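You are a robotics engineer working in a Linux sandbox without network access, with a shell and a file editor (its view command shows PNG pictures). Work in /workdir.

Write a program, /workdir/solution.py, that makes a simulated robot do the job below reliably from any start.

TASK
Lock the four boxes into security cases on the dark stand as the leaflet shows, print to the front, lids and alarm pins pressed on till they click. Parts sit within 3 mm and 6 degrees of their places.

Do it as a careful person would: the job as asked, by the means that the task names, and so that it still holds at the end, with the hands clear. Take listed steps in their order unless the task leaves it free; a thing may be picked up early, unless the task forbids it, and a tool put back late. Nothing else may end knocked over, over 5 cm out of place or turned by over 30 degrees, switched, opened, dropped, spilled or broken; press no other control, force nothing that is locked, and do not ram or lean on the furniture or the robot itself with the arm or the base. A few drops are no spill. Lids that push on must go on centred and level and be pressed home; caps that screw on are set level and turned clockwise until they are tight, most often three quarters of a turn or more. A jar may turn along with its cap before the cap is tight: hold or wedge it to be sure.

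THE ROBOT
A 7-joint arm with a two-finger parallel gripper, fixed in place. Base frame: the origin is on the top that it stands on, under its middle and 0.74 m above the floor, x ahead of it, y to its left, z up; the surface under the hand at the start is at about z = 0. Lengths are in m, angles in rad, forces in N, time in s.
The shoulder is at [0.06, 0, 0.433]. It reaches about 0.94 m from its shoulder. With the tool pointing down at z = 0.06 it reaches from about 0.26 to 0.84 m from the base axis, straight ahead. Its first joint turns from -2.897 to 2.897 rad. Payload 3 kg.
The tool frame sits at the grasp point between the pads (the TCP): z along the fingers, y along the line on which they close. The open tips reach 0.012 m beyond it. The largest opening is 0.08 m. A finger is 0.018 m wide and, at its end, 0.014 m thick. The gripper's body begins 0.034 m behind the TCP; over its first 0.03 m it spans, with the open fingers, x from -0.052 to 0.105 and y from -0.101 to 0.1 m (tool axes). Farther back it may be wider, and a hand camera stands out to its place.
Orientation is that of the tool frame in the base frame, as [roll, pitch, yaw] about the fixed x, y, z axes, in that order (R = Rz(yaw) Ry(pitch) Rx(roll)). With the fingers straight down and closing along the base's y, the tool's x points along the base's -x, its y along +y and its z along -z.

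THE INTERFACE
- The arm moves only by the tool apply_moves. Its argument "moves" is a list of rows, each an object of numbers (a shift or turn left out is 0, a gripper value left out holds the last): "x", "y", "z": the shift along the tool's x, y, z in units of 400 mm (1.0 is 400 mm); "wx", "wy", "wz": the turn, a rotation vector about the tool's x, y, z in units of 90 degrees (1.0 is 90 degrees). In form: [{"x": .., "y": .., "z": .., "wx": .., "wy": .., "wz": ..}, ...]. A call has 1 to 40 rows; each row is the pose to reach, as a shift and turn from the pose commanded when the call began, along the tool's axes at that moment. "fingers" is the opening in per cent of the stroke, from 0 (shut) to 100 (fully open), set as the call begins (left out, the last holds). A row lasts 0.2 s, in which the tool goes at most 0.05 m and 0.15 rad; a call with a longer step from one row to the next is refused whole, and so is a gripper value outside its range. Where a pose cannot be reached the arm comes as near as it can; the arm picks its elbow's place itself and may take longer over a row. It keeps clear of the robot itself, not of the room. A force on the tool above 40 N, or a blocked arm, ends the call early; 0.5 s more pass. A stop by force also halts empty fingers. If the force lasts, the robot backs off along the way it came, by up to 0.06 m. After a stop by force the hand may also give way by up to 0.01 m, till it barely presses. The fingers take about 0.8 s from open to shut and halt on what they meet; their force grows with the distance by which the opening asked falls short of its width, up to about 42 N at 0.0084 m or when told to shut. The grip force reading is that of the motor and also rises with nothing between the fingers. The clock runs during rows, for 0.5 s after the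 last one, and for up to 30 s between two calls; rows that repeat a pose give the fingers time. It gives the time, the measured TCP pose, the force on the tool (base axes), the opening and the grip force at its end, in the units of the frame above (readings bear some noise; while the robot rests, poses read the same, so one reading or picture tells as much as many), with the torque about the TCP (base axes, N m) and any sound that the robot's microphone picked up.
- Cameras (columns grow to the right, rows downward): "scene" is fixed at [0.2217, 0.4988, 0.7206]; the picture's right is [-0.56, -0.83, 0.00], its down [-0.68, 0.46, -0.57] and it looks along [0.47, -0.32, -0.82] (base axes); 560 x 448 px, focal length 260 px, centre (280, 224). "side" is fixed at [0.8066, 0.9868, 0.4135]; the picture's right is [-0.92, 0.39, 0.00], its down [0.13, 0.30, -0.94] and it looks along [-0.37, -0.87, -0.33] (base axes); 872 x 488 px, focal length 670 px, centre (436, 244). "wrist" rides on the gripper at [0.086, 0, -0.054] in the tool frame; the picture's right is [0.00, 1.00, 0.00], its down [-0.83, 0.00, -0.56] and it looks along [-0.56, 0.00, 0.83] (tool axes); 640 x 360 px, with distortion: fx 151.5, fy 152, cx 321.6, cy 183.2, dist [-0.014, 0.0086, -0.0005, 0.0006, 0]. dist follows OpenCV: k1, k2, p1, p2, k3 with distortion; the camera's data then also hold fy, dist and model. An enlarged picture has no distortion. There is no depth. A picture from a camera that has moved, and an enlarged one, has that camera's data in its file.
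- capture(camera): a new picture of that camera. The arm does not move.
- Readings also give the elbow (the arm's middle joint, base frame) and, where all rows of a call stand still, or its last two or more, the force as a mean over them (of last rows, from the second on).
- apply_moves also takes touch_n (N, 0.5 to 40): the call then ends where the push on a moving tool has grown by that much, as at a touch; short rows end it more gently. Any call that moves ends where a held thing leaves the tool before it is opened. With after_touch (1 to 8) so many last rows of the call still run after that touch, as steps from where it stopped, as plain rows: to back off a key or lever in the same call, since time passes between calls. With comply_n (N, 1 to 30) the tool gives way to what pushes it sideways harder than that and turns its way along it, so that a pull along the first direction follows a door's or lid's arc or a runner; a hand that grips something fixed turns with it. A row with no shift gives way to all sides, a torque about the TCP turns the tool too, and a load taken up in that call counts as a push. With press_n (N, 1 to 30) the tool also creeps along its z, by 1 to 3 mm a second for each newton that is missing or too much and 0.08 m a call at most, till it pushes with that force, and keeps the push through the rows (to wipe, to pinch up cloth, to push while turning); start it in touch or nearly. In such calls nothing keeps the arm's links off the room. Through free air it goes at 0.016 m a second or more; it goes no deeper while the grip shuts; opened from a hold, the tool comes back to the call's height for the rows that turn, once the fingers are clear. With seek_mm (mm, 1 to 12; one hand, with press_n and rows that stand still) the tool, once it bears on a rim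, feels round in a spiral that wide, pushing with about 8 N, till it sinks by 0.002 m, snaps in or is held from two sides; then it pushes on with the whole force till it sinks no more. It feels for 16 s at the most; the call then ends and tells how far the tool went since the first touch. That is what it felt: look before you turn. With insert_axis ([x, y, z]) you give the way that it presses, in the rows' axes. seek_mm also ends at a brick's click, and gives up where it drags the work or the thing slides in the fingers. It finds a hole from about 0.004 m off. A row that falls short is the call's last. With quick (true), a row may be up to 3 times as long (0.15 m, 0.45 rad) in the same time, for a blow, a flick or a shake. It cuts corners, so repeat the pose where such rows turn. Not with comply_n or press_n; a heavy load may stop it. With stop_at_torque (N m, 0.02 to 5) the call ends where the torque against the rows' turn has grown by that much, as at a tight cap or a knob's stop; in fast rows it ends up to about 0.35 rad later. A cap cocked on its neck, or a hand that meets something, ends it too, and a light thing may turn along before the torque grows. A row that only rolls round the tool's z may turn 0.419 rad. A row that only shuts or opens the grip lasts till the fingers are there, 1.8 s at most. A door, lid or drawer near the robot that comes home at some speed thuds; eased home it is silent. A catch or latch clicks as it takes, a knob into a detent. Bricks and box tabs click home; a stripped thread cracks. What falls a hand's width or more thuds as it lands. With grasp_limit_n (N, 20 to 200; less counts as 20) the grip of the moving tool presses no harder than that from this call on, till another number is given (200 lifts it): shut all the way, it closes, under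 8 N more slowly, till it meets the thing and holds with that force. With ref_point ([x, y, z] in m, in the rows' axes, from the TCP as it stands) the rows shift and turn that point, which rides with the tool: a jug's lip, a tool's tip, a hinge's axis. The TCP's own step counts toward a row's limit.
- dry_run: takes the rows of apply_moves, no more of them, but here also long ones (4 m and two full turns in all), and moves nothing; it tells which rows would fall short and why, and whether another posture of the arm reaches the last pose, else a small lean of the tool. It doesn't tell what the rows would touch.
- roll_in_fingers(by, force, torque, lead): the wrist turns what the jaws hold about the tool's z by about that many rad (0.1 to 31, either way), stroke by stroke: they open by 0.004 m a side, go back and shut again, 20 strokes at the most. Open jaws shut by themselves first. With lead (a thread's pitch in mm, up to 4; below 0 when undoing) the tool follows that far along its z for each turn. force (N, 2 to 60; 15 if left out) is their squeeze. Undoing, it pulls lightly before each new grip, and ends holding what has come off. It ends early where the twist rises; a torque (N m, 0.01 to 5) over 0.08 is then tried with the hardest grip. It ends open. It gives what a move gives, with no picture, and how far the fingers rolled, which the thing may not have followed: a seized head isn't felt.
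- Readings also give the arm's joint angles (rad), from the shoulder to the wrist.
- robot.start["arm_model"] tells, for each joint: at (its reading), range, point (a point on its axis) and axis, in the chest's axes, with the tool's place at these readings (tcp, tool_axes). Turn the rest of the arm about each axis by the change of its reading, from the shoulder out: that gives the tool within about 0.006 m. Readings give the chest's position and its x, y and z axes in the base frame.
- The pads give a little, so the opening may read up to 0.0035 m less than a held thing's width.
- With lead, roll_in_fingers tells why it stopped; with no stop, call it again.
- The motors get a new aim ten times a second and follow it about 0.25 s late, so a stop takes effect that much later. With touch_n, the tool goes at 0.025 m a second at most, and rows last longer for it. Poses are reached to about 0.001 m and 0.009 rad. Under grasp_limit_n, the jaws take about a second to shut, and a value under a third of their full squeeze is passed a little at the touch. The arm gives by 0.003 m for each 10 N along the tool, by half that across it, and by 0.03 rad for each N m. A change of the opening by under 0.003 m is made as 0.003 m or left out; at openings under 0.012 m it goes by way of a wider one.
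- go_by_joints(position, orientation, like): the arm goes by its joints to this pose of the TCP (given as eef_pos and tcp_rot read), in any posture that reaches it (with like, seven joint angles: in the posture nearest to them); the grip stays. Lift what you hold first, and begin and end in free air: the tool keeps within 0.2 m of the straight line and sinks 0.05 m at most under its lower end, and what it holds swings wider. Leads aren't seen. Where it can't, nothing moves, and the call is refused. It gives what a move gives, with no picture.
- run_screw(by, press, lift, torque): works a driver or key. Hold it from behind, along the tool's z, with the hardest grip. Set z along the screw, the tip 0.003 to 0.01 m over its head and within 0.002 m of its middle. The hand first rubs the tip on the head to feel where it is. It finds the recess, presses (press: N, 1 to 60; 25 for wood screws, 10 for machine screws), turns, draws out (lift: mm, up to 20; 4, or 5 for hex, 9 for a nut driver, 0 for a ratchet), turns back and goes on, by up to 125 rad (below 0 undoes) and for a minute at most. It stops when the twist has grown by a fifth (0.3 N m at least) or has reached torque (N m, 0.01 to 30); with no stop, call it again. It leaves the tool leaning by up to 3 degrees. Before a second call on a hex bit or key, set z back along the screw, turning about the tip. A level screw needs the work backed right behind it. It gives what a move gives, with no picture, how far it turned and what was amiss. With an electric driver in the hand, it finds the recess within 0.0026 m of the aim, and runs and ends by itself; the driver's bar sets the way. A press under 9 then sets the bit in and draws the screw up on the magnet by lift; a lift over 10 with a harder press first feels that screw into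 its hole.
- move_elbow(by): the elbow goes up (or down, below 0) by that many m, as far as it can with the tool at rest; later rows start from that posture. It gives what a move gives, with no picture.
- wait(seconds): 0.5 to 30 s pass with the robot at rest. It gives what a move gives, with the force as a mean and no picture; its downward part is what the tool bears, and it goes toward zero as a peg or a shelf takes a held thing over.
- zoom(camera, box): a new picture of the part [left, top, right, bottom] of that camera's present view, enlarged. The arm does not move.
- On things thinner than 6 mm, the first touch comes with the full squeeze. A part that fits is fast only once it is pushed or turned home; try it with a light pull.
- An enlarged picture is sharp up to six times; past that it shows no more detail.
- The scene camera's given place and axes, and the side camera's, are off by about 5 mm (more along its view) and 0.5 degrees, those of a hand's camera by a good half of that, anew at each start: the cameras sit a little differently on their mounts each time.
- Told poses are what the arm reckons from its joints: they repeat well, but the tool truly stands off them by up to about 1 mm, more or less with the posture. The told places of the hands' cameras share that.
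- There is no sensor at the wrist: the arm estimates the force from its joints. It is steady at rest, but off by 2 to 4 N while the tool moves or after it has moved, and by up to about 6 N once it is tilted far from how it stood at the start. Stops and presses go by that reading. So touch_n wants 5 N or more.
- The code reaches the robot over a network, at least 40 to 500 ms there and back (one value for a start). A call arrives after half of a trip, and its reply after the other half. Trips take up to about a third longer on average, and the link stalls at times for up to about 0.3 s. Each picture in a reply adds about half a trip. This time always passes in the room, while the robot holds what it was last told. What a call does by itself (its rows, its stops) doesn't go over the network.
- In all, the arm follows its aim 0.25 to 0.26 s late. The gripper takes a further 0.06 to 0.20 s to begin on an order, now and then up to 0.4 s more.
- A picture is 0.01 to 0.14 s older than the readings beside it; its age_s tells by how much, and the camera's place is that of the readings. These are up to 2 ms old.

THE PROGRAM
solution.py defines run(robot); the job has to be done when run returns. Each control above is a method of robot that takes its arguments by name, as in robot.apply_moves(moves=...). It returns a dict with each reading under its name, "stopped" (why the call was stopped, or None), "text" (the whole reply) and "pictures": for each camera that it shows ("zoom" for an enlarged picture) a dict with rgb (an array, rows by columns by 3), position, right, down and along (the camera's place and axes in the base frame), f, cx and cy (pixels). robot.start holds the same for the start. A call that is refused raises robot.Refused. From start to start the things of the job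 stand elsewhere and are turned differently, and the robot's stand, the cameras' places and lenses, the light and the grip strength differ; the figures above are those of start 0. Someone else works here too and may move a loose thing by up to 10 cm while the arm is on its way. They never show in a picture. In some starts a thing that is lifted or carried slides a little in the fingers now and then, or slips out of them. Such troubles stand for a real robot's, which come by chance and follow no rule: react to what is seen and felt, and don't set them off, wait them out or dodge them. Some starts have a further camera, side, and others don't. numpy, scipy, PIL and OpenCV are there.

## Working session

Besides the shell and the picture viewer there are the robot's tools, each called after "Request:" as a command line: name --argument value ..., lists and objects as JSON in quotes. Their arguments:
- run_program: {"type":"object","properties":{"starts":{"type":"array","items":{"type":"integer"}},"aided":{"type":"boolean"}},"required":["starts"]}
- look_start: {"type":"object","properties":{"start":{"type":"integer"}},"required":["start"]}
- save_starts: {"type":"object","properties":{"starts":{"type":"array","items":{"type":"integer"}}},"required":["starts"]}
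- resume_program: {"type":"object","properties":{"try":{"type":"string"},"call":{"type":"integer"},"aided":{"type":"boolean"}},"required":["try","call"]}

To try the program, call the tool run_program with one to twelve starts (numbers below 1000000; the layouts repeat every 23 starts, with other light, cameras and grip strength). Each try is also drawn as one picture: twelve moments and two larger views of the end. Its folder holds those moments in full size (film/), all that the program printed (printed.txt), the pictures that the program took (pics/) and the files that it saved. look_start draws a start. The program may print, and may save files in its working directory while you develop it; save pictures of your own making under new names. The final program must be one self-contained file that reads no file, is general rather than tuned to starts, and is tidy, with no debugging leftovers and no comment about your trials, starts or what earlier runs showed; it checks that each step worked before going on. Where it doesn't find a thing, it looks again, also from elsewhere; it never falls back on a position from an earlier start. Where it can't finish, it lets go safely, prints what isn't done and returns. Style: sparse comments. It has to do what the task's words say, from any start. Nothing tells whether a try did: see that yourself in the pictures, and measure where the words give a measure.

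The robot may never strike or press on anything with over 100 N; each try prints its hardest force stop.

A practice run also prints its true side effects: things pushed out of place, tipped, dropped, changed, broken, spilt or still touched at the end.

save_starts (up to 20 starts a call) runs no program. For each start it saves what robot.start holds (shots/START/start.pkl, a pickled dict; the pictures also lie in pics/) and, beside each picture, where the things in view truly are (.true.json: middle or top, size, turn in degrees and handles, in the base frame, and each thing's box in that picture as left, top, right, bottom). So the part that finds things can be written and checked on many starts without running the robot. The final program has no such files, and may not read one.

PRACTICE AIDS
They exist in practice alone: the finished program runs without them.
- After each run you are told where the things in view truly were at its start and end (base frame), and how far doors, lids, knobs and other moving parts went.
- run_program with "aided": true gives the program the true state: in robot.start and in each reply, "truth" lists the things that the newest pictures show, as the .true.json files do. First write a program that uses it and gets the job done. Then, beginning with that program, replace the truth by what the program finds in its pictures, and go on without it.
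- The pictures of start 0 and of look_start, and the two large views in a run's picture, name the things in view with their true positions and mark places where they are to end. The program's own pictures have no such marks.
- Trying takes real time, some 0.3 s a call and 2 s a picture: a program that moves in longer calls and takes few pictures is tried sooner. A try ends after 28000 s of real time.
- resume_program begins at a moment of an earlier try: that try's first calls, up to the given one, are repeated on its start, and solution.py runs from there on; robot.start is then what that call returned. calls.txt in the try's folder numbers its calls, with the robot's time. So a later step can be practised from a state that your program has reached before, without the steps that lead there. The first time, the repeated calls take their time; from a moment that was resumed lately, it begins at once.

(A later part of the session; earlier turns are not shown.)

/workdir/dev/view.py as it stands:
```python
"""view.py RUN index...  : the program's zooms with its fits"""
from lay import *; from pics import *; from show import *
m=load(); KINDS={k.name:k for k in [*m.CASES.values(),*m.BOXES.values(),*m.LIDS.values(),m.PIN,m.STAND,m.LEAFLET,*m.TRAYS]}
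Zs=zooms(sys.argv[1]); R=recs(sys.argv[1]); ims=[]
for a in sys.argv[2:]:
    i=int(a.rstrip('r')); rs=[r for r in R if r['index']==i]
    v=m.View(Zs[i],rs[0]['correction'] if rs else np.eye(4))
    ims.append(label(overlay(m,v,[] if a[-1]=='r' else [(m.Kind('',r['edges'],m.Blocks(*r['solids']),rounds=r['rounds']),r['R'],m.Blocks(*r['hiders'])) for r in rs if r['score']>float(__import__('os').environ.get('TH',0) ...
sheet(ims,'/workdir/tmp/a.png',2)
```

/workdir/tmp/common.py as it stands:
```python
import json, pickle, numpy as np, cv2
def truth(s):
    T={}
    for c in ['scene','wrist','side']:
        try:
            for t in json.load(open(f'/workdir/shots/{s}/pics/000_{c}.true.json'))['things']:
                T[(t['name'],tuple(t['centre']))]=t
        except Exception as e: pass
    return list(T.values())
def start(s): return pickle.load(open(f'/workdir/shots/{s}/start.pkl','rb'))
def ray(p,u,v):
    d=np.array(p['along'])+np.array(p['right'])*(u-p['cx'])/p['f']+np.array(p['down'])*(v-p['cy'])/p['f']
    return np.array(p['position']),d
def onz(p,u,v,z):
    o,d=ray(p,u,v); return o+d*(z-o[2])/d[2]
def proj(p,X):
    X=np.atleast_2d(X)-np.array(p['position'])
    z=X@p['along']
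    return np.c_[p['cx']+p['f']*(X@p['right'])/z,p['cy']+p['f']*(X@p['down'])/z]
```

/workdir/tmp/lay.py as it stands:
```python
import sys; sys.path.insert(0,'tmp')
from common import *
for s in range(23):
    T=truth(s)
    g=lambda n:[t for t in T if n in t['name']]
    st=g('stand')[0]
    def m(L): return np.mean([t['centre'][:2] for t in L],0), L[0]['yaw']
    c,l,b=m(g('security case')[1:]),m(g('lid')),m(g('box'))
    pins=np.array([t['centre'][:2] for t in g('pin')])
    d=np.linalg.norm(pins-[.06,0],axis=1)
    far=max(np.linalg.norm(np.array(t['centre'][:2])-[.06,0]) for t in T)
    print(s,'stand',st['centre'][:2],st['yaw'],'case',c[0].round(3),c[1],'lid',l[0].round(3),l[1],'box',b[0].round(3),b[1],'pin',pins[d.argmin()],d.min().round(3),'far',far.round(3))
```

View /workdir/runs/007_start1/film.png

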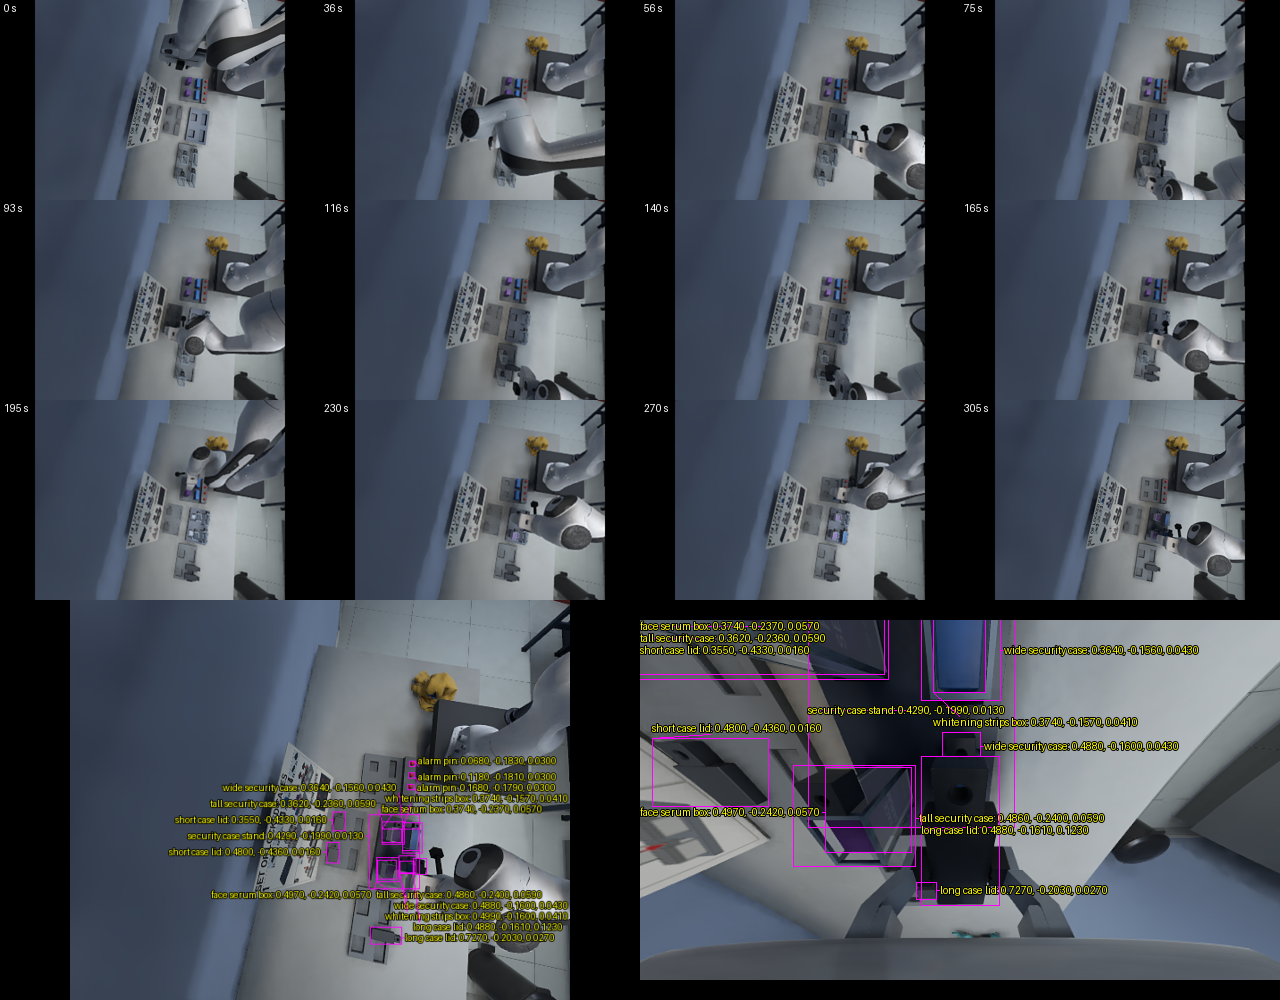

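```bash
cd /workdir; grep -v 'see\[None' runs/007_start1/log.txt | cut -c1-150 | sed -n '1,400p' | grep -n 'pick\|put\|see\|PRINT\|EXTRA\|FAIL' | cut -c1-140 | tail -90
```

```text
27:  see[9] box tray 0.43 [-2.5 -1.9  3.1  2.3 -1.1 35.1] f422 [ 158.7 -285.     3.1] 2.0
28:  see[9] box tray 0.23 [  7.   -0.1  -3.4   1.   -3.1 -53. ] f422 [ 158.4 -265.2   -3.4] 162.0
29:  see[9] wide box 0.90 [-1.3  0.8 -0.1 -0.  -0.1 -0.1] f422 [ 195.5 -241.6    3.9] -178.0
30:  see[9] wide box 0.94 [-1.6  0.8 -0.1  0.1 -0.  -1.1] f422 [  95.9 -245.1    3.9] -178.1
31:  see[9] tall box 0.91 [-1.8  0.8  0.  -0.3 -0.1 -4.2] f422 [ 198.9 -321.5    4. ] -178.2
32:  see[9] tall box 0.97 [-2.2  0.8 -0.  -0.3 -0.1 -5.2] f422 [  99.3 -325.     4. ] -178.3
33:  see[9] pin 0.92 [-0.4  0.3 -0.1  0.  -0.   0. ] f422 [ 217.3 -175.4   36.9] -178.0
34:  see[9] pin 0.93 [-0.4  0.4 -0.1  0.   0.   0. ] f422 [ 167.3 -177.2   36.9] -178.0
35:  see[9] pin 0.91 [-0.2  0.4 -0.1  0.   0.   0. ] f422 [ 117.2 -178.9   36.9] -178.0
36:  see[9] pin 0.88 [ 0.   0.4 -0.1 -0.   0.  -0. ] f422 [  67.  -180.6   36.9] -178.0
37:  see[10] case tray 0.86 [-0.6 -0.1 -0.9 -2.7 -0.3 -1.6] f500 [ 706.6 -248.6   -0.9] 179.9
38:  see[10] case tray 0.26 [-1.2 -3.3  4.4  1.6  7.4  2.2] f500 [ 700.7 -252.     4.4] 0.1
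39:  see[10] case tray 0.26 [-1.9 -2.   3.5 -0.4  2.2 -2.9] f500 [ 696.2 -267.     3.5] 169.8
40:  see[10] wide case 0.88 [ 0.3  0.3 -0.5 -0.5 -0.9  1.4] f500 [ 779.8 -209.     3.5] 180.0
41:  see[10] wide case 0.87 [ 0.3  0.2 -0.5 -0.9 -0.9 -0.2] f500 [ 654.9 -208.8    3.5] 179.9
42:  see[10] tall case 0.88 [ 0.1  0.1 -0.9 -1.5 -0.6 -1.4] f500 [ 780.  -288.8    3.1] 179.8
43:  see[10] tall case 0.89 [ 0.1  0.1 -1.  -1.5 -0.4  0. ] f500 [ 655.  -288.6    3. ] 179.9
44:  see[11] lid tray 0.77 [  1.3  -1.6   0.3  -3.   -1.2 -21.1] f602 [ 417.9 -392.2    0.3] 178.8
45:  see[11] lid tray 0.32 [  5.3  -1.6  -1.1  -0.7   1.6 -21.5] f602 [ 424.5 -395.4   -1.1] -1.2
46:  see[11] lid tray 0.14 [  1.1  -7.2  -0.1   0.2   0.8 -69.8] f602 [ 403.9 -406.6   -0.1] 161.0
47:  see[11] wide lid 0.79 [-0.   0.   0.1  0.2  0.1  1.6] f602 [ 492.3 -353.8   12.1] 178.9
48:  see[11] wide lid 0.87 [-0.9 -0.  -0.2  0.1 -0.1  3.7] f602 [ 368.2 -351.1   11.8] 179.0
49:  see[11] tall lid 0.81 [-0.2  0.3  0.1  0.   0.  -1.7] f602 [ 490.7 -434.    12.1] 178.7
50:  see[11] tall lid 0.85 [-1.   0.2  0.   0.  -0.  -2.6] f602 [ 366.5 -431.3   12. ] 178.6
53:pick wide case cost 1.03 tcp [ 0.  0. 73.] x [ 1.  0. -0.]
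55:  see[12] wide case 0.78 [ 0.5  2.1 -1.5 -0.  -0.4 -2.4] f432 [ 779.4 -211.1    2. ] 179.9
59:put 
63:  see[13] wide case 0.82 [-0.6 -0.1  0.4 -0.5  3.7  1.8] f254 [ 500.2 -159.7   50.5] 178.0
64:  see[13] stand 0.80 [ 1.5  2.4 -1.7 -0.8 -2.   2.9] f254 [ 427.3 -199.1   -1.7] 178.2
70:  see[14] wide case 0.74 [-0.2 -0.1 -0.2  0.9 -2.  -3.2] f377 [ 498.6 -161.2    6. ] 178.1
71:pick wide case cost 0.91 tcp [-32.  -0.  72.] x [0.93 0.   0.36]
73:  see[15] wide case 0.78 [ 0.9  1.7 -0.8 -0.2  0.2 -1.5] f385 [ 653.9 -210.4    2.7] 179.8
77:put 
81:  see[16] wide case 0.67 [ 0.1 -0.5  0.1  2.2 -4.2  1.7] f211 [ 373.8 -158.    49.4] 178.1
82:  see[16] stand 0.73 [ 0.1 -0.1 -0.1  0.3 -0.3 -1.1] f211 [ 427.2 -199.    -1.8] 178.2
88:  see[17] wide case 0.73 [ 0.4 -0.4  0.6 -2.8 -5.7 -3.6] f345 [ 373.1 -156.8    6.9] 178.0
89:pick wide lid cost 0.02 tcp [ 0.  0. 14.] x [1. 0. 0.] ASIDE
91:  see[18] wide lid 0.68 [ 0.2  2.3 -1.   0.1 -0.2  3.2] f436 [ 492.1 -356.1   11.1] 179.1
95:put 
99:  see[19] wide lid 0.74 [-0.7 -0.4  0.8  0.   3.4  1.1] f254 [ 726.4 -214.4   46.8] 89.7
104:  see[20] wide lid 0.81 [ 0.3 -0.5 -2.2 -0.2 -0.8 -3.2] f378 [ 727.1 -213.4   20.8] 89.7
105:pick wide lid cost 0.07 tcp [ 8.  0. 15.] x [ 0.99  0.   -0.12] ASIDE
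109:  see[21] wide lid 0.64 [ 1.   2.9 -0.4 -0.   0.4 -2.7] f429 [ 367.1 -354.    11.4] 178.9
113:put 
117:  see[22] wide lid 0.68 [-0.2 -0.3  2.  -0.8 -0.3  1.7] f273 [ 786.6 -214.2   46.2] 90.0
122:  see[23] wide lid 0.78 [ 0.5 -0.1 -1.7 -0.5 -4.   2. ] f403 [ 786.8 -213.2   21.3] 90.0
123:pick tall case cost 0.01 tcp [ 0.  0. 98.] x [ 1.  0. -0.]
126:  see[24] tall case 0.83 [ 0.5  1.6 -0.9  1.5 -1.7  1.5] f467 [ 779.5 -290.5    2.1] 179.9
130:put 
134:  see[25] tall case 0.80 [ 0.6 -0.4  0.4  2.8  4.7  1.5] f283 [ 495.4 -241.3   48.2] 178.0
135:  see[25] stand 0.72 [-0.1 -0.1 -0.1  0.1 -0.2 -2.1] f283 [ 427.3 -198.9   -1.9] 178.1
141:  see[26] tall case 0.79 [-0.  -0.3  0.  -0.2 -2.3 -1.7] f469 [ 496.  -241.     5.9] 178.0
142:pick tall case cost 0.01 tcp [ 0.  0. 98.] x [1. 0. 0.]
144:  see[27] tall case 0.78 [ 0.5  1.8 -1.3  1.4 -1.4  1.2] f467 [ 654.4 -290.4    1.8] 180.0
148:put 
152:  see[28] tall case 0.83 [-0.7 -0.6 -0.4  4.5  3.9 -0.4] f284 [ 371.1 -237.9   49.3] 178.2
153:  see[28] stand 0.69 [-0.4  0.2 -0.4  0.2 -0.2  1.3] f284 [ 427.7 -199.2   -2.3] 178.1
159:  see[29] tall case 0.80 [-0.5 -0.3  0.2  0.1 -0.6  1.6] f468 [ 372.  -237.1    6.1] 178.2
160:pick tall box cost 0.24 tcp [ 0.  7. 90.] x [ 0.    0.99 -0.12]
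162:  see[30] tall box 0.90 [ 0.9  3.4 -1.5 -1.1 -0.5  2.9] f550 [  98.5 -328.5    2.4] -178.1
166:put 
169:  see[31] tall box 0.80 [-0.9 -0.4  0.4  1.4  4.3 -0.8] f294 [ 496.3 -240.8  127.8] 177.9
170:  see[31] tall case 0.67 [-0.4  0.4  0.2  0.1 -0.  -1.5] f294 [ 496.8 -241.5    5.8] 178.0
176:  see[32] tall box 0.82 [-0.9  2.1  0.4  7.4  3.5  7.8] f603 [ 497.6 -243.6   10.2] 178.4
177:pick tall box cost 0.18 tcp [-12.   0.  90.] x [ 0.99 -0.    0.12]
179:  see[33] tall box 0.87 [ 2.3  2.4 -1.1  0.2  0.1  4.7] f580 [ 196.6 -324.     2.9] -178.0
183:put 
186:  see[34] tall box 0.81 [-0.7 -0.3  0.8  0.7  8.5 -3.9] f328 [ 371.3 -239.   127. ] 178.7
187:  see[34] tall case 0.75 [ 1.   0.3 -0.1  0.4  0.2 -2.2] f328 [ 370.9 -237.4    6. ] 178.1
193:  see[35] tall box 0.80 [-1.5  0.3  0.4 -0.6 -1.   6.3] f603 [ 372.4 -237.8   10.4] 178.5
194:pick wide box cost 0.59 tcp [ 0.  0. 58.] x [0.99 0.   0.12]
196:  see[36] wide box 0.84 [ 1.9  2.7 -0.1 -0.  -0.7  2.8] f522 [  94.1 -247.8    3.8] -177.9
200:put 
204:  see[37] wide box 0.80 [-0.7 -0.3  1.5  0.6  9.7 -0.7] f292 [ 499.2 -161.7   98.7] 178.2
205:  see[37] wide case 0.69 [ 1.  -0.1  0.1  0.  -0.1  0.3] f292 [ 498.2 -161.3    5.5] 178.0
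211:  see[38] wide box 0.91 [ 1.2 -0.3  1.4  4.   0.6 -0.5] f551 [ 497.1 -160.9   10.9] 177.9
212:  (put cpu 2.5)
213:pick wide box cost 0.36 tcp [-9.  0. 59.] x [ 0.93 -0.    0.36]
216:  see[39] wide box 0.89 [ 2.2  2.8 -1.  -0.7 -0.  -2.7] f603 [ 193.4 -244.4    2.9] -178.2
220:put 
224:  see[40] wide box 0.86 [-1.  -0.3  0.7  1.7 -1.8 -4.3] f314 [ 374.5 -157.3  100.3] 178.4
225:  see[40] wide case 0.67 [ 0.6  0.4 -0.   0.1  0.4 -7.7] f314 [ 373.  -157.4    6.5] 177.5
231:  see[41] wide box 0.85 [ 0.4  0.4 -0.8 -2.5 -1.8  4. ] f587 [ 372.6 -157.8    9.6] 177.7
232:pick wide lid cost 0.01 tcp [ 0.  0. 14.] x [ 1. -0.  0.]
235:  see[42] wide lid 0.73 [ 0.4  0.  -0.1 -0.   0.3  0.2] f405 [ 786.8 -212.8   21.3] 90.0
239:put 
242:  see[43] wide lid 0.68 [-0.1 -0.4 -0.3  0.6  0.6 -0.1] f254 [ 497.9 -161.5  117.4] 178.0
243:  see[43] wide case 0.43 [-0.4 -0.1  0.  -0.1 -0.3  0.6] f254 [ 498.7 -161.2    5.5] 178.0
244:PRINT the seat is not seen
245:PRINT TROUBLE the seat is not seen
```

```bash
cd /workdir; grep -n -A16 '^pick' runs/007_start0/log.txt | cut -c1-190 | head -24
```

```text
91:pick wide case cost 1.29 tcp [24. -0. 73.] x [1. 0. 0.]
92-  #13 t38 swing [719. 420. 146.] [ 0.5  1.2  0.1  1.  -0.1  1.  -0.2] dq 0.02 w80.1
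93-  see[10] wide case 0.79 [-0.  -1.5 -1.5  0.5 -0.4 -1.2] f491 [734.8 437.5   2.2] -135.1
94-  #15 t39 n4 z94.7 o46  [-0.4 -0.4 -0.7  0.9  2.3  3.5] F [ 0. -0.  0.] w45.9
95-  #16 t41 n5 z74.7   [-0.3  0.4  0.5  0.8 -0.7  3.5] F [ 0. -1.  1.] w45.9 9
96-  #17 t42 n1 z74.7 o0  [-0.4 -0.1 -0.2  2.3  0.9  1.5] F [ 0. -0.  2.] w33.3
97-put 
98-  #18 EXTRA stopped in row 5: the held thing left the tool; the commanded pose is now the measured one ['stopped in row 5: the held thing left the tool; the commanded pose is now the meas
99-  #18 t44 n5 z167.7  FAIL [-0.1 -0.2 -1.2  2.3  0.9  1.5] F [ 0. -1. -0.] w0.0
100-PRINT the part slipped out of the fingers
101-  #19 t46 n1 z166.5 o56  [-0.1  0.2  0.  -1.4  1.4  0. ] F [-0. -0. -0.] w56.3
102-review 
103-  #20 t50 swing [542. 133. 274.] [-0.   0.2  0.2  2.2  0.2  1.   0.6] dq 0.01 w56.3
104-  see[11] stand 0.93 [  0.7  -3.4  -1.3  -2.1  -1.9 -50.1] f324 [470.4 195.4  -1.3] -147.9
105-  see[11] stand 0.57 [ -1.1   3.5  -1.2   0.9  -2.9 -51.1] f324 [470.1 195.3  -1.2] 32.1
106-  see[11] stand 0.35 [  2.9   6.7  -0.2  -0.4   0.  -83.5] f324 [498.9 212.1  -0.2] 35.2
107-  see[12] leaflet 0.46 [ 0.  -9.7  1.5  3.1  0.   1.2] f291 [599.5 -89.6   1.5] 45.1
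--
138:pick wide case cost 1.35 tcp [16.  0. 73.] x [ 1.  0. -0.]
139-  #28 t65 swing [716. 422. 144.] [ 0.5  1.2  0.1  1.  -0.1  1.  -0.2] dq 0.03 w56.3
140-  see[17] wide case 0.44 [ 5.5  2.5  0.5 -0.2  0.  24. ] f472 [726.  428.4   2.9] -133.8
141-PRINT the wide case is not where it was
142-review 
143-  #30 t70 swing [539. 134. 274.] [-0.   0.2  0.2  2.2  0.2  1.   0.6] dq 0.01 w56.3
```

View /workdir/runs/007_start0/film.png

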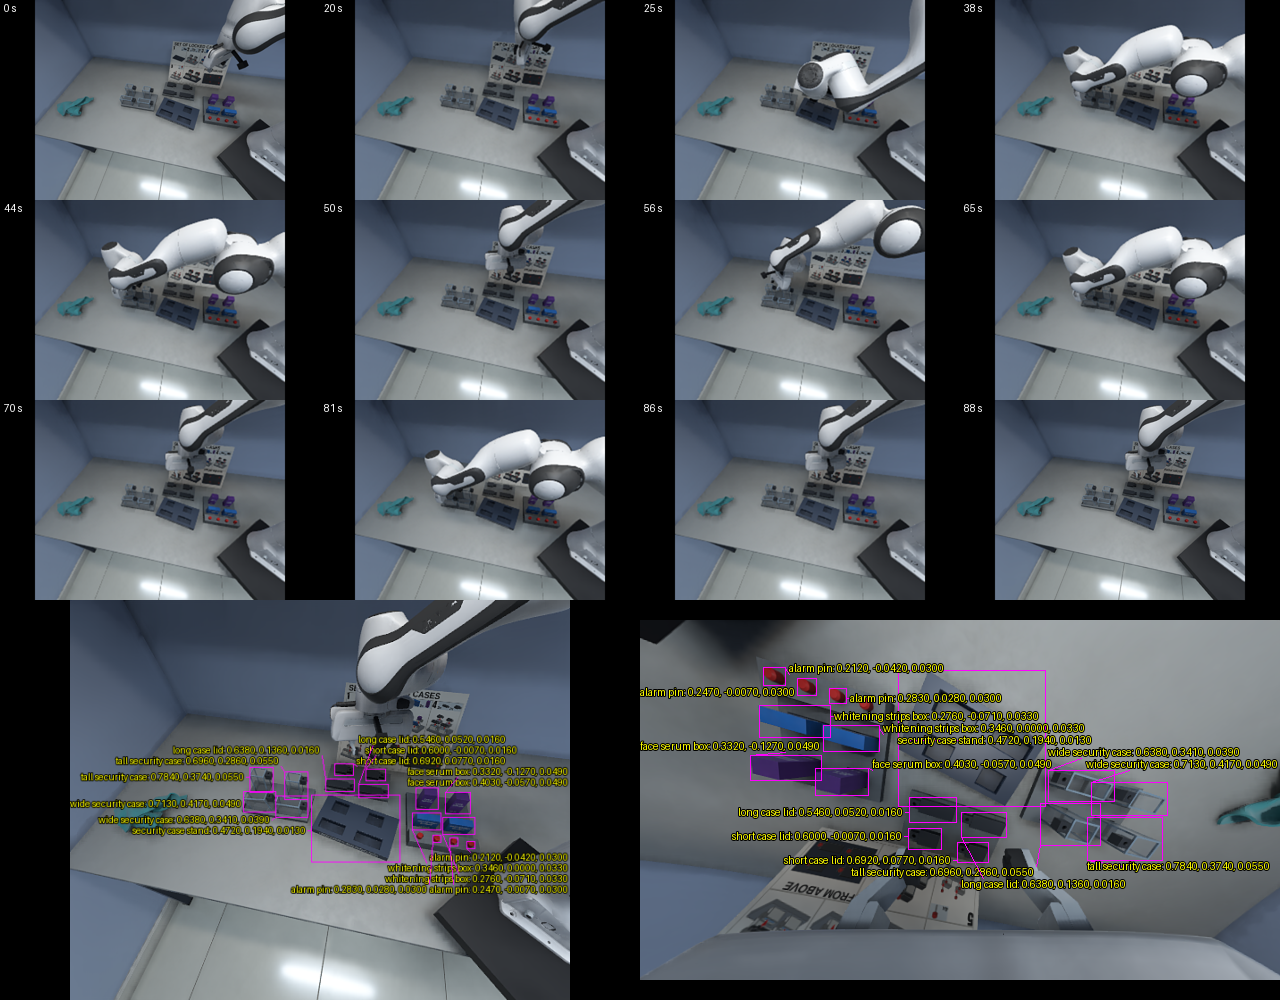

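```bash
cd /workdir/dev; cat show.py lay.py; python3 view.py 007_start1 43 43r 40 41 && cp ../tmp/a.png ../tmp/b.png; python3 view.py 007_start0 17r 21r && cp ../tmp/a.png ../tmp/c.png; python3 view.py 007_start7 3r 1r
```

```text
import numpy as np, cv2
def overlay(m,view,items,hiders=None,S=2,crop=None,gam=.6):
    im=cv2.resize((255*(view.rgb/255.)**gam).astype(np.uint8),None,fx=S,fy=S,interpolation=cv2.INTER_CUBIC)
    for it in items:
        kind,T=it[:2]; h=it[2] if len(it)>2 else (hiders or m.Blocks.of())
        s=m.Sighting(view,kind,T,h)
        for u in (view.project(T,s.points)+.5)*S-.5:
            cv2.circle(im,tuple(int(a*16) for a in u),14,(255,255,0),-1,cv2.LINE_AA,4)
    return im
def sheet(ims,path,n=2):
    h=max(i.shape[0] for i in ims); w=max(i.shape[1] for i in ims)
    ims=[cv2.copyMakeBorder(i,0,h-i.shape[0],0,w-i.shape[1],0) for i in ims]
    while len(ims)%n: ims.append(np.zeros_like(ims[0]))
    cv2.imwrite(path,np.vstack([np.hstack(ims[i:i+n]) for i in range(0,len(ims),n)])[...,::-1])
def label(im,t):
    im=np.ascontiguousarray(im); cv2.putText(im,t,(4,16),cv2.FONT_HERSHEY_SIMPLEX,.5,(0,0,0),3,cv2.LINE_AA); cv2.putText(im,t,(4,16),cv2.FONT_HERSHEY_SIMPLEX,.5,(0,255,0),1,cv2.LINE_AA); return im
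import sys,glob; sys.path.insert(0,'/workdir/tmp')
from common import truth,start
import numpy as np
def load(pattern='/workdir/src/p*.py'):
    import types
    m=types.ModuleType('sol'); exec(compile(''.join(open(f).read() for f in sorted(glob.glob(pattern))),'sol','exec'),m.__dict__); return m
def layout(m,s):
    T=truth(s); g=lambda n:[t for t in T if n in t['name']]
    def F(L):
        c=np.mean([t['centre'] for t in L],0); c[2]=0
        return m.frame(c,np.radians(L[0]['yaw'])*m.Z)
    out={'stand':F(g('stand')),'case tray':F([t for t in g('security case') if 'stand' not in t['name']]),'lid tray':F(g('lid')),'box tray':F(g('box'))}
    return out
```

View /workdir/tmp/b.png

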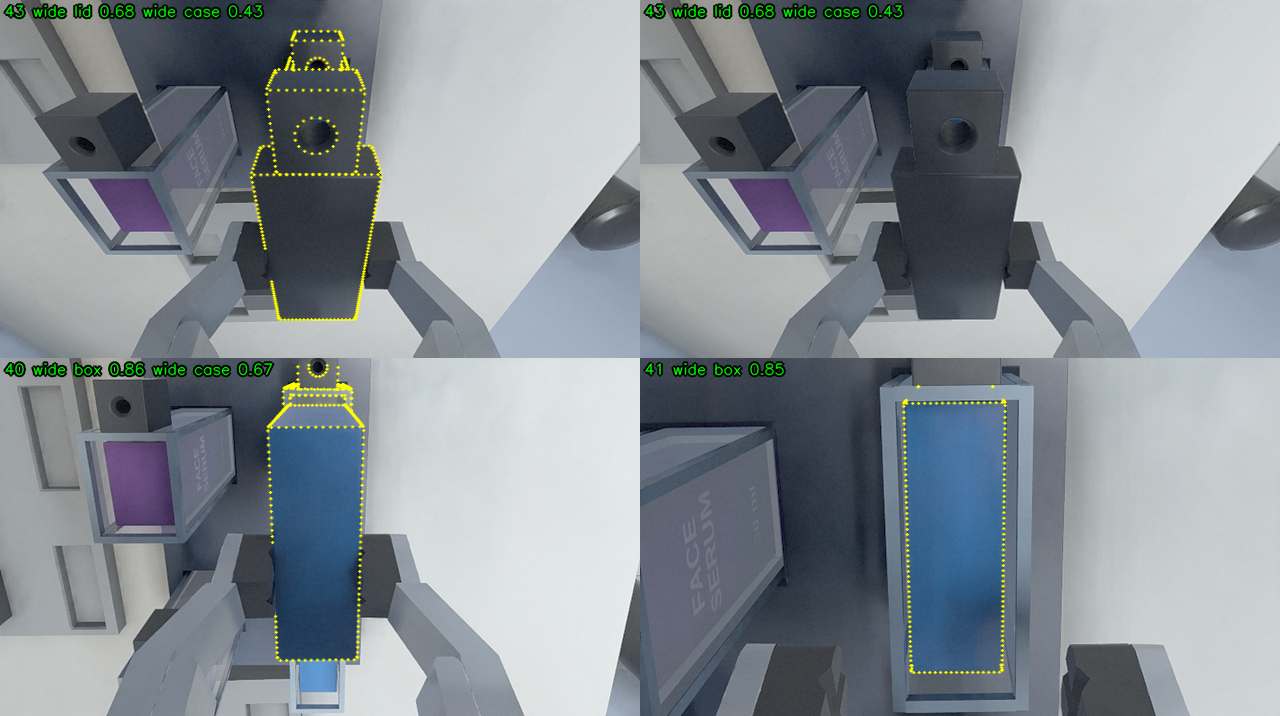

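View /workdir/tmp/c.png

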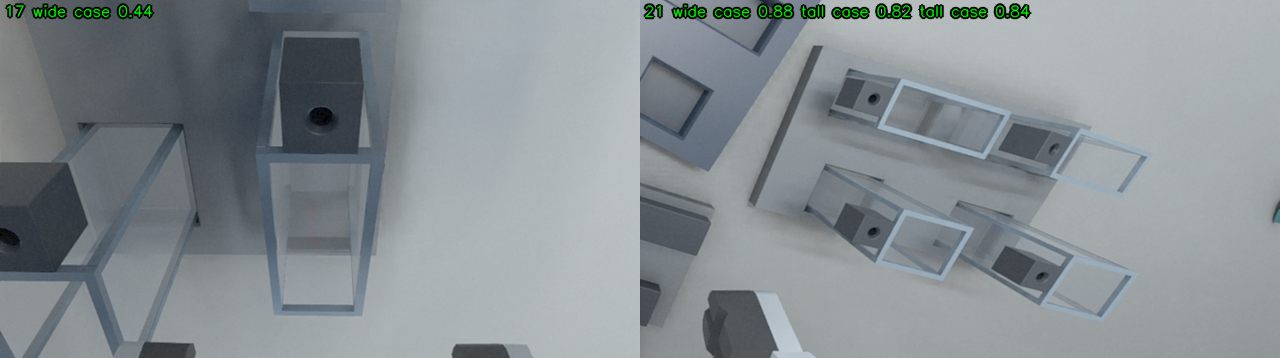

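View /workdir/tmp/a.png

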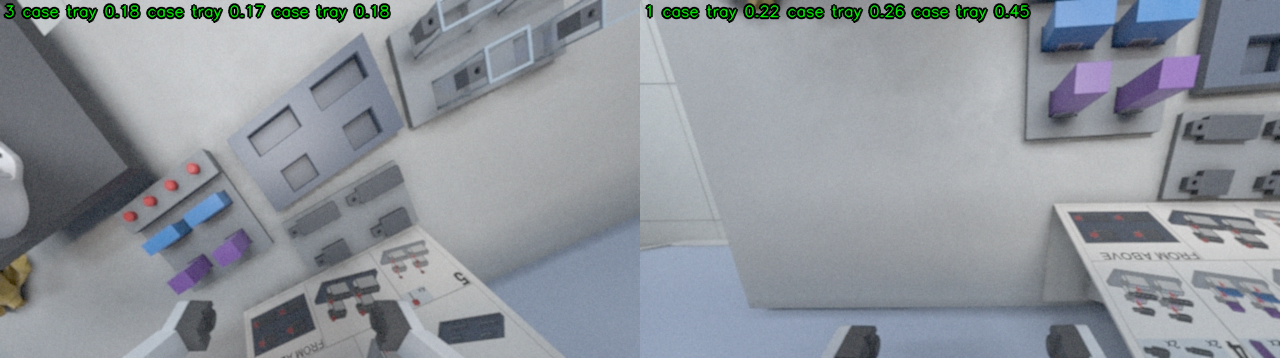

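```bash
cd /workdir; tail -12 /tmp/fk/log9.txt | cut -c1-170; echo; tail -14 /tmp/fk/log13.txt | cut -c1-170; echo; grep -h '^pick\|swing' /tmp/fk/log9.txt | cut -c1-120 | head -40
```

```text
  see[22] tall case 1.00 [ 0.  0.  0.  0.  0. -0.] f152 [591.4 162.5   4. ] -136.0
  #88 t128 n2 z122.0 o52  [-0.  0.  0. -0. -0. -0.] F [0. 0. 0.] w52.0
  #89 t129 n5 z102.0   [-0. -0.  0. -0. -0. -0.] F [0. 0. 0.] w52.0 9
  #90 t130 n1 z102.0 o0  [-0. -0.  0. -0. -0. -0.] F [0. 0. 0.] w40.0
put 
  #91 t132 n4 z165.0   [-0. -0.  0. -0. -0. -0.] F [0. 0. 0.] w40.0
  #92 t136 swing [255. -87. 159.] [ 0.3  0.2 -1.   2.9 -2.1 -0.2  0.7] dq 0.0 w40.0
  see[23] tall case 1.00 [ 0. -0.  0. -0. -0.  0.] f152 [255.1 -87.1  61. ] -143.0
  see[23] stand 1.00 [-0. -0.  0.  0.  0. -0.] f152 [275. -22.   0.] -143.0
  #94 t138 n3 z128.0   [-0.  -0.  22.9 -0.  -0.  -0. ] F [0. 0. 0.] w40.0
PRINT the arm fell short of its aim
PRINT TROUBLE the arm fell short of its aim

PRINT the arm does not get clear
review 
  #311 t455 swing [541.  78. 197.] [-0.2  0.5  0.3  2.1  0.2  1.1  0.5] dq 0.0 w30.8
  see[65] pin 1.00 [-0. -0.  0.  0.  0.  0.] f152 [247.4  -7.1  37. ] -135.0
pick pin cost 0.60 tcp [ 0.  0. 15.] x [-0.99  0.   -0.12]
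  #317 t460 n4 z260.4   [ 0.  0.  0. -0.  0. -0.] F [0. 0. 0.] w30.8
  #318 t461 n4 z323.4   [ 0.  0.  0. -0.  0. -0.] F [0. 0. 0.] w30.8
  #319 t463 n5 z401.4   [ 0.  0.  0. -0.  0. -0.] F [0. 0. 0.] w30.8
  #320 t465 n5 z479.4   [ 0.  0.  0. -0.  0.  0.] F [0. 0. 0.] w30.8
PRINT the arm does not get clear
review 
  #321 t467 swing [541.  78. 197.] [-0.2  0.5  0.3  2.1  0.2  1.1  0.5] dq 0.0 w30.8
  see[70] pin 1.00 [ 0.  0.  0.  0.  0. -0.] f152 [247.4  -7.1  37. ] -135.0
PRINT TROUBLE gave up

  #2 t3 swing [ 392. -114.  359.] [-0.3 -0.2 -0.1  2.4  0.1  1.4  0.1] dq 0.0 w80.0
pick wide case cost 0.94 tcp [-32.   0.  72.] x [0.93 0.   0.36]
  #9 t9 swing [469. 155. 146.] [ 0.4  0.4 -0.   2.3 -0.2  0.8 -0.2] dq 0.0 w80.0
  #15 t17 swing [332.  71. 118.] [ 0.5  0.3 -0.2  2.8 -0.2  0.4 -0.2] dq 0.0 w34.0
pick wide case cost 1.64 tcp [-32.   0.  74.] x [ 0.97 -0.    0.24]
  #23 t27 swing [559. 242. 133.] [ 0.4  0.6  0.   2.  -0.1  0.8 -0.2] dq 0.0 w46.0
  #30 t39 swing [644.  50. 345.] [ 0.1  0.2  0.2  2.3  1.4 -0.2 -1.8] dq 0.0 w34.0
  #31 t42 swing [233.  -4. 225.] [-0.5  0.1  0.8  2.8  2.9 -0.6 -3.3] dq 0.0 w34.0
pick wide lid cost 0.02 tcp [ 0. -0. 14.] x [ 1. -0.  0.] ASIDE
  #40 t56 swing [441. -55. 126.] [-0.1  0.3 -0.   2.7  0.1  0.1 -1. ] dq 0.0 w46.0
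  #47 t68 swing [501. 179. 147.] [ 0.3  0.4  0.1  2.5 -0.1  0.3  1.2] dq 0.0 w34.0
pick wide lid cost 0.16 tcp [ 8.  0. 14.] x [ 1. -0.  0.] ASIDE
  #56 t82 swing [ 345. -147.  141.] [-0.4  0.2 -0.   2.9  0.1  0.  -1.3] dq 0.0 w46.0
  #63 t95 swing [538. 227. 147.] [ 0.4  0.5  0.   2.3 -0.   0.4  1.3] dq 0.0 w34.0
pick tall case cost 0.19 tcp [ -8.   0. 100.] x [ 0.97 -0.    0.24]
  #72 t108 swing [507.  81. 144.] [ 0.2  0.4 -0.   2.4 -0.2  0.6 -0.4] dq 0.0 w46.0
  #78 t116 swing [361.  -7. 146.] [ 0.3  0.1 -0.3  2.9 -0.3  0.4 -0.3] dq 0.0 w40.0
pick tall case cost 0.64 tcp [ 0.  0. 98.] x [ 1. -0.  0.]
  #86 t126 swing [591. 163. 142.] [ 0.3  0.5 -0.   2.2  0.   0.4 -0.5] dq 0.0 w52.0
  #92 t136 swing [255. -87. 159.] [ 0.3  0.2 -1.   2.9 -2.1 -0.2  0.7] dq 0.0 w40.0
```

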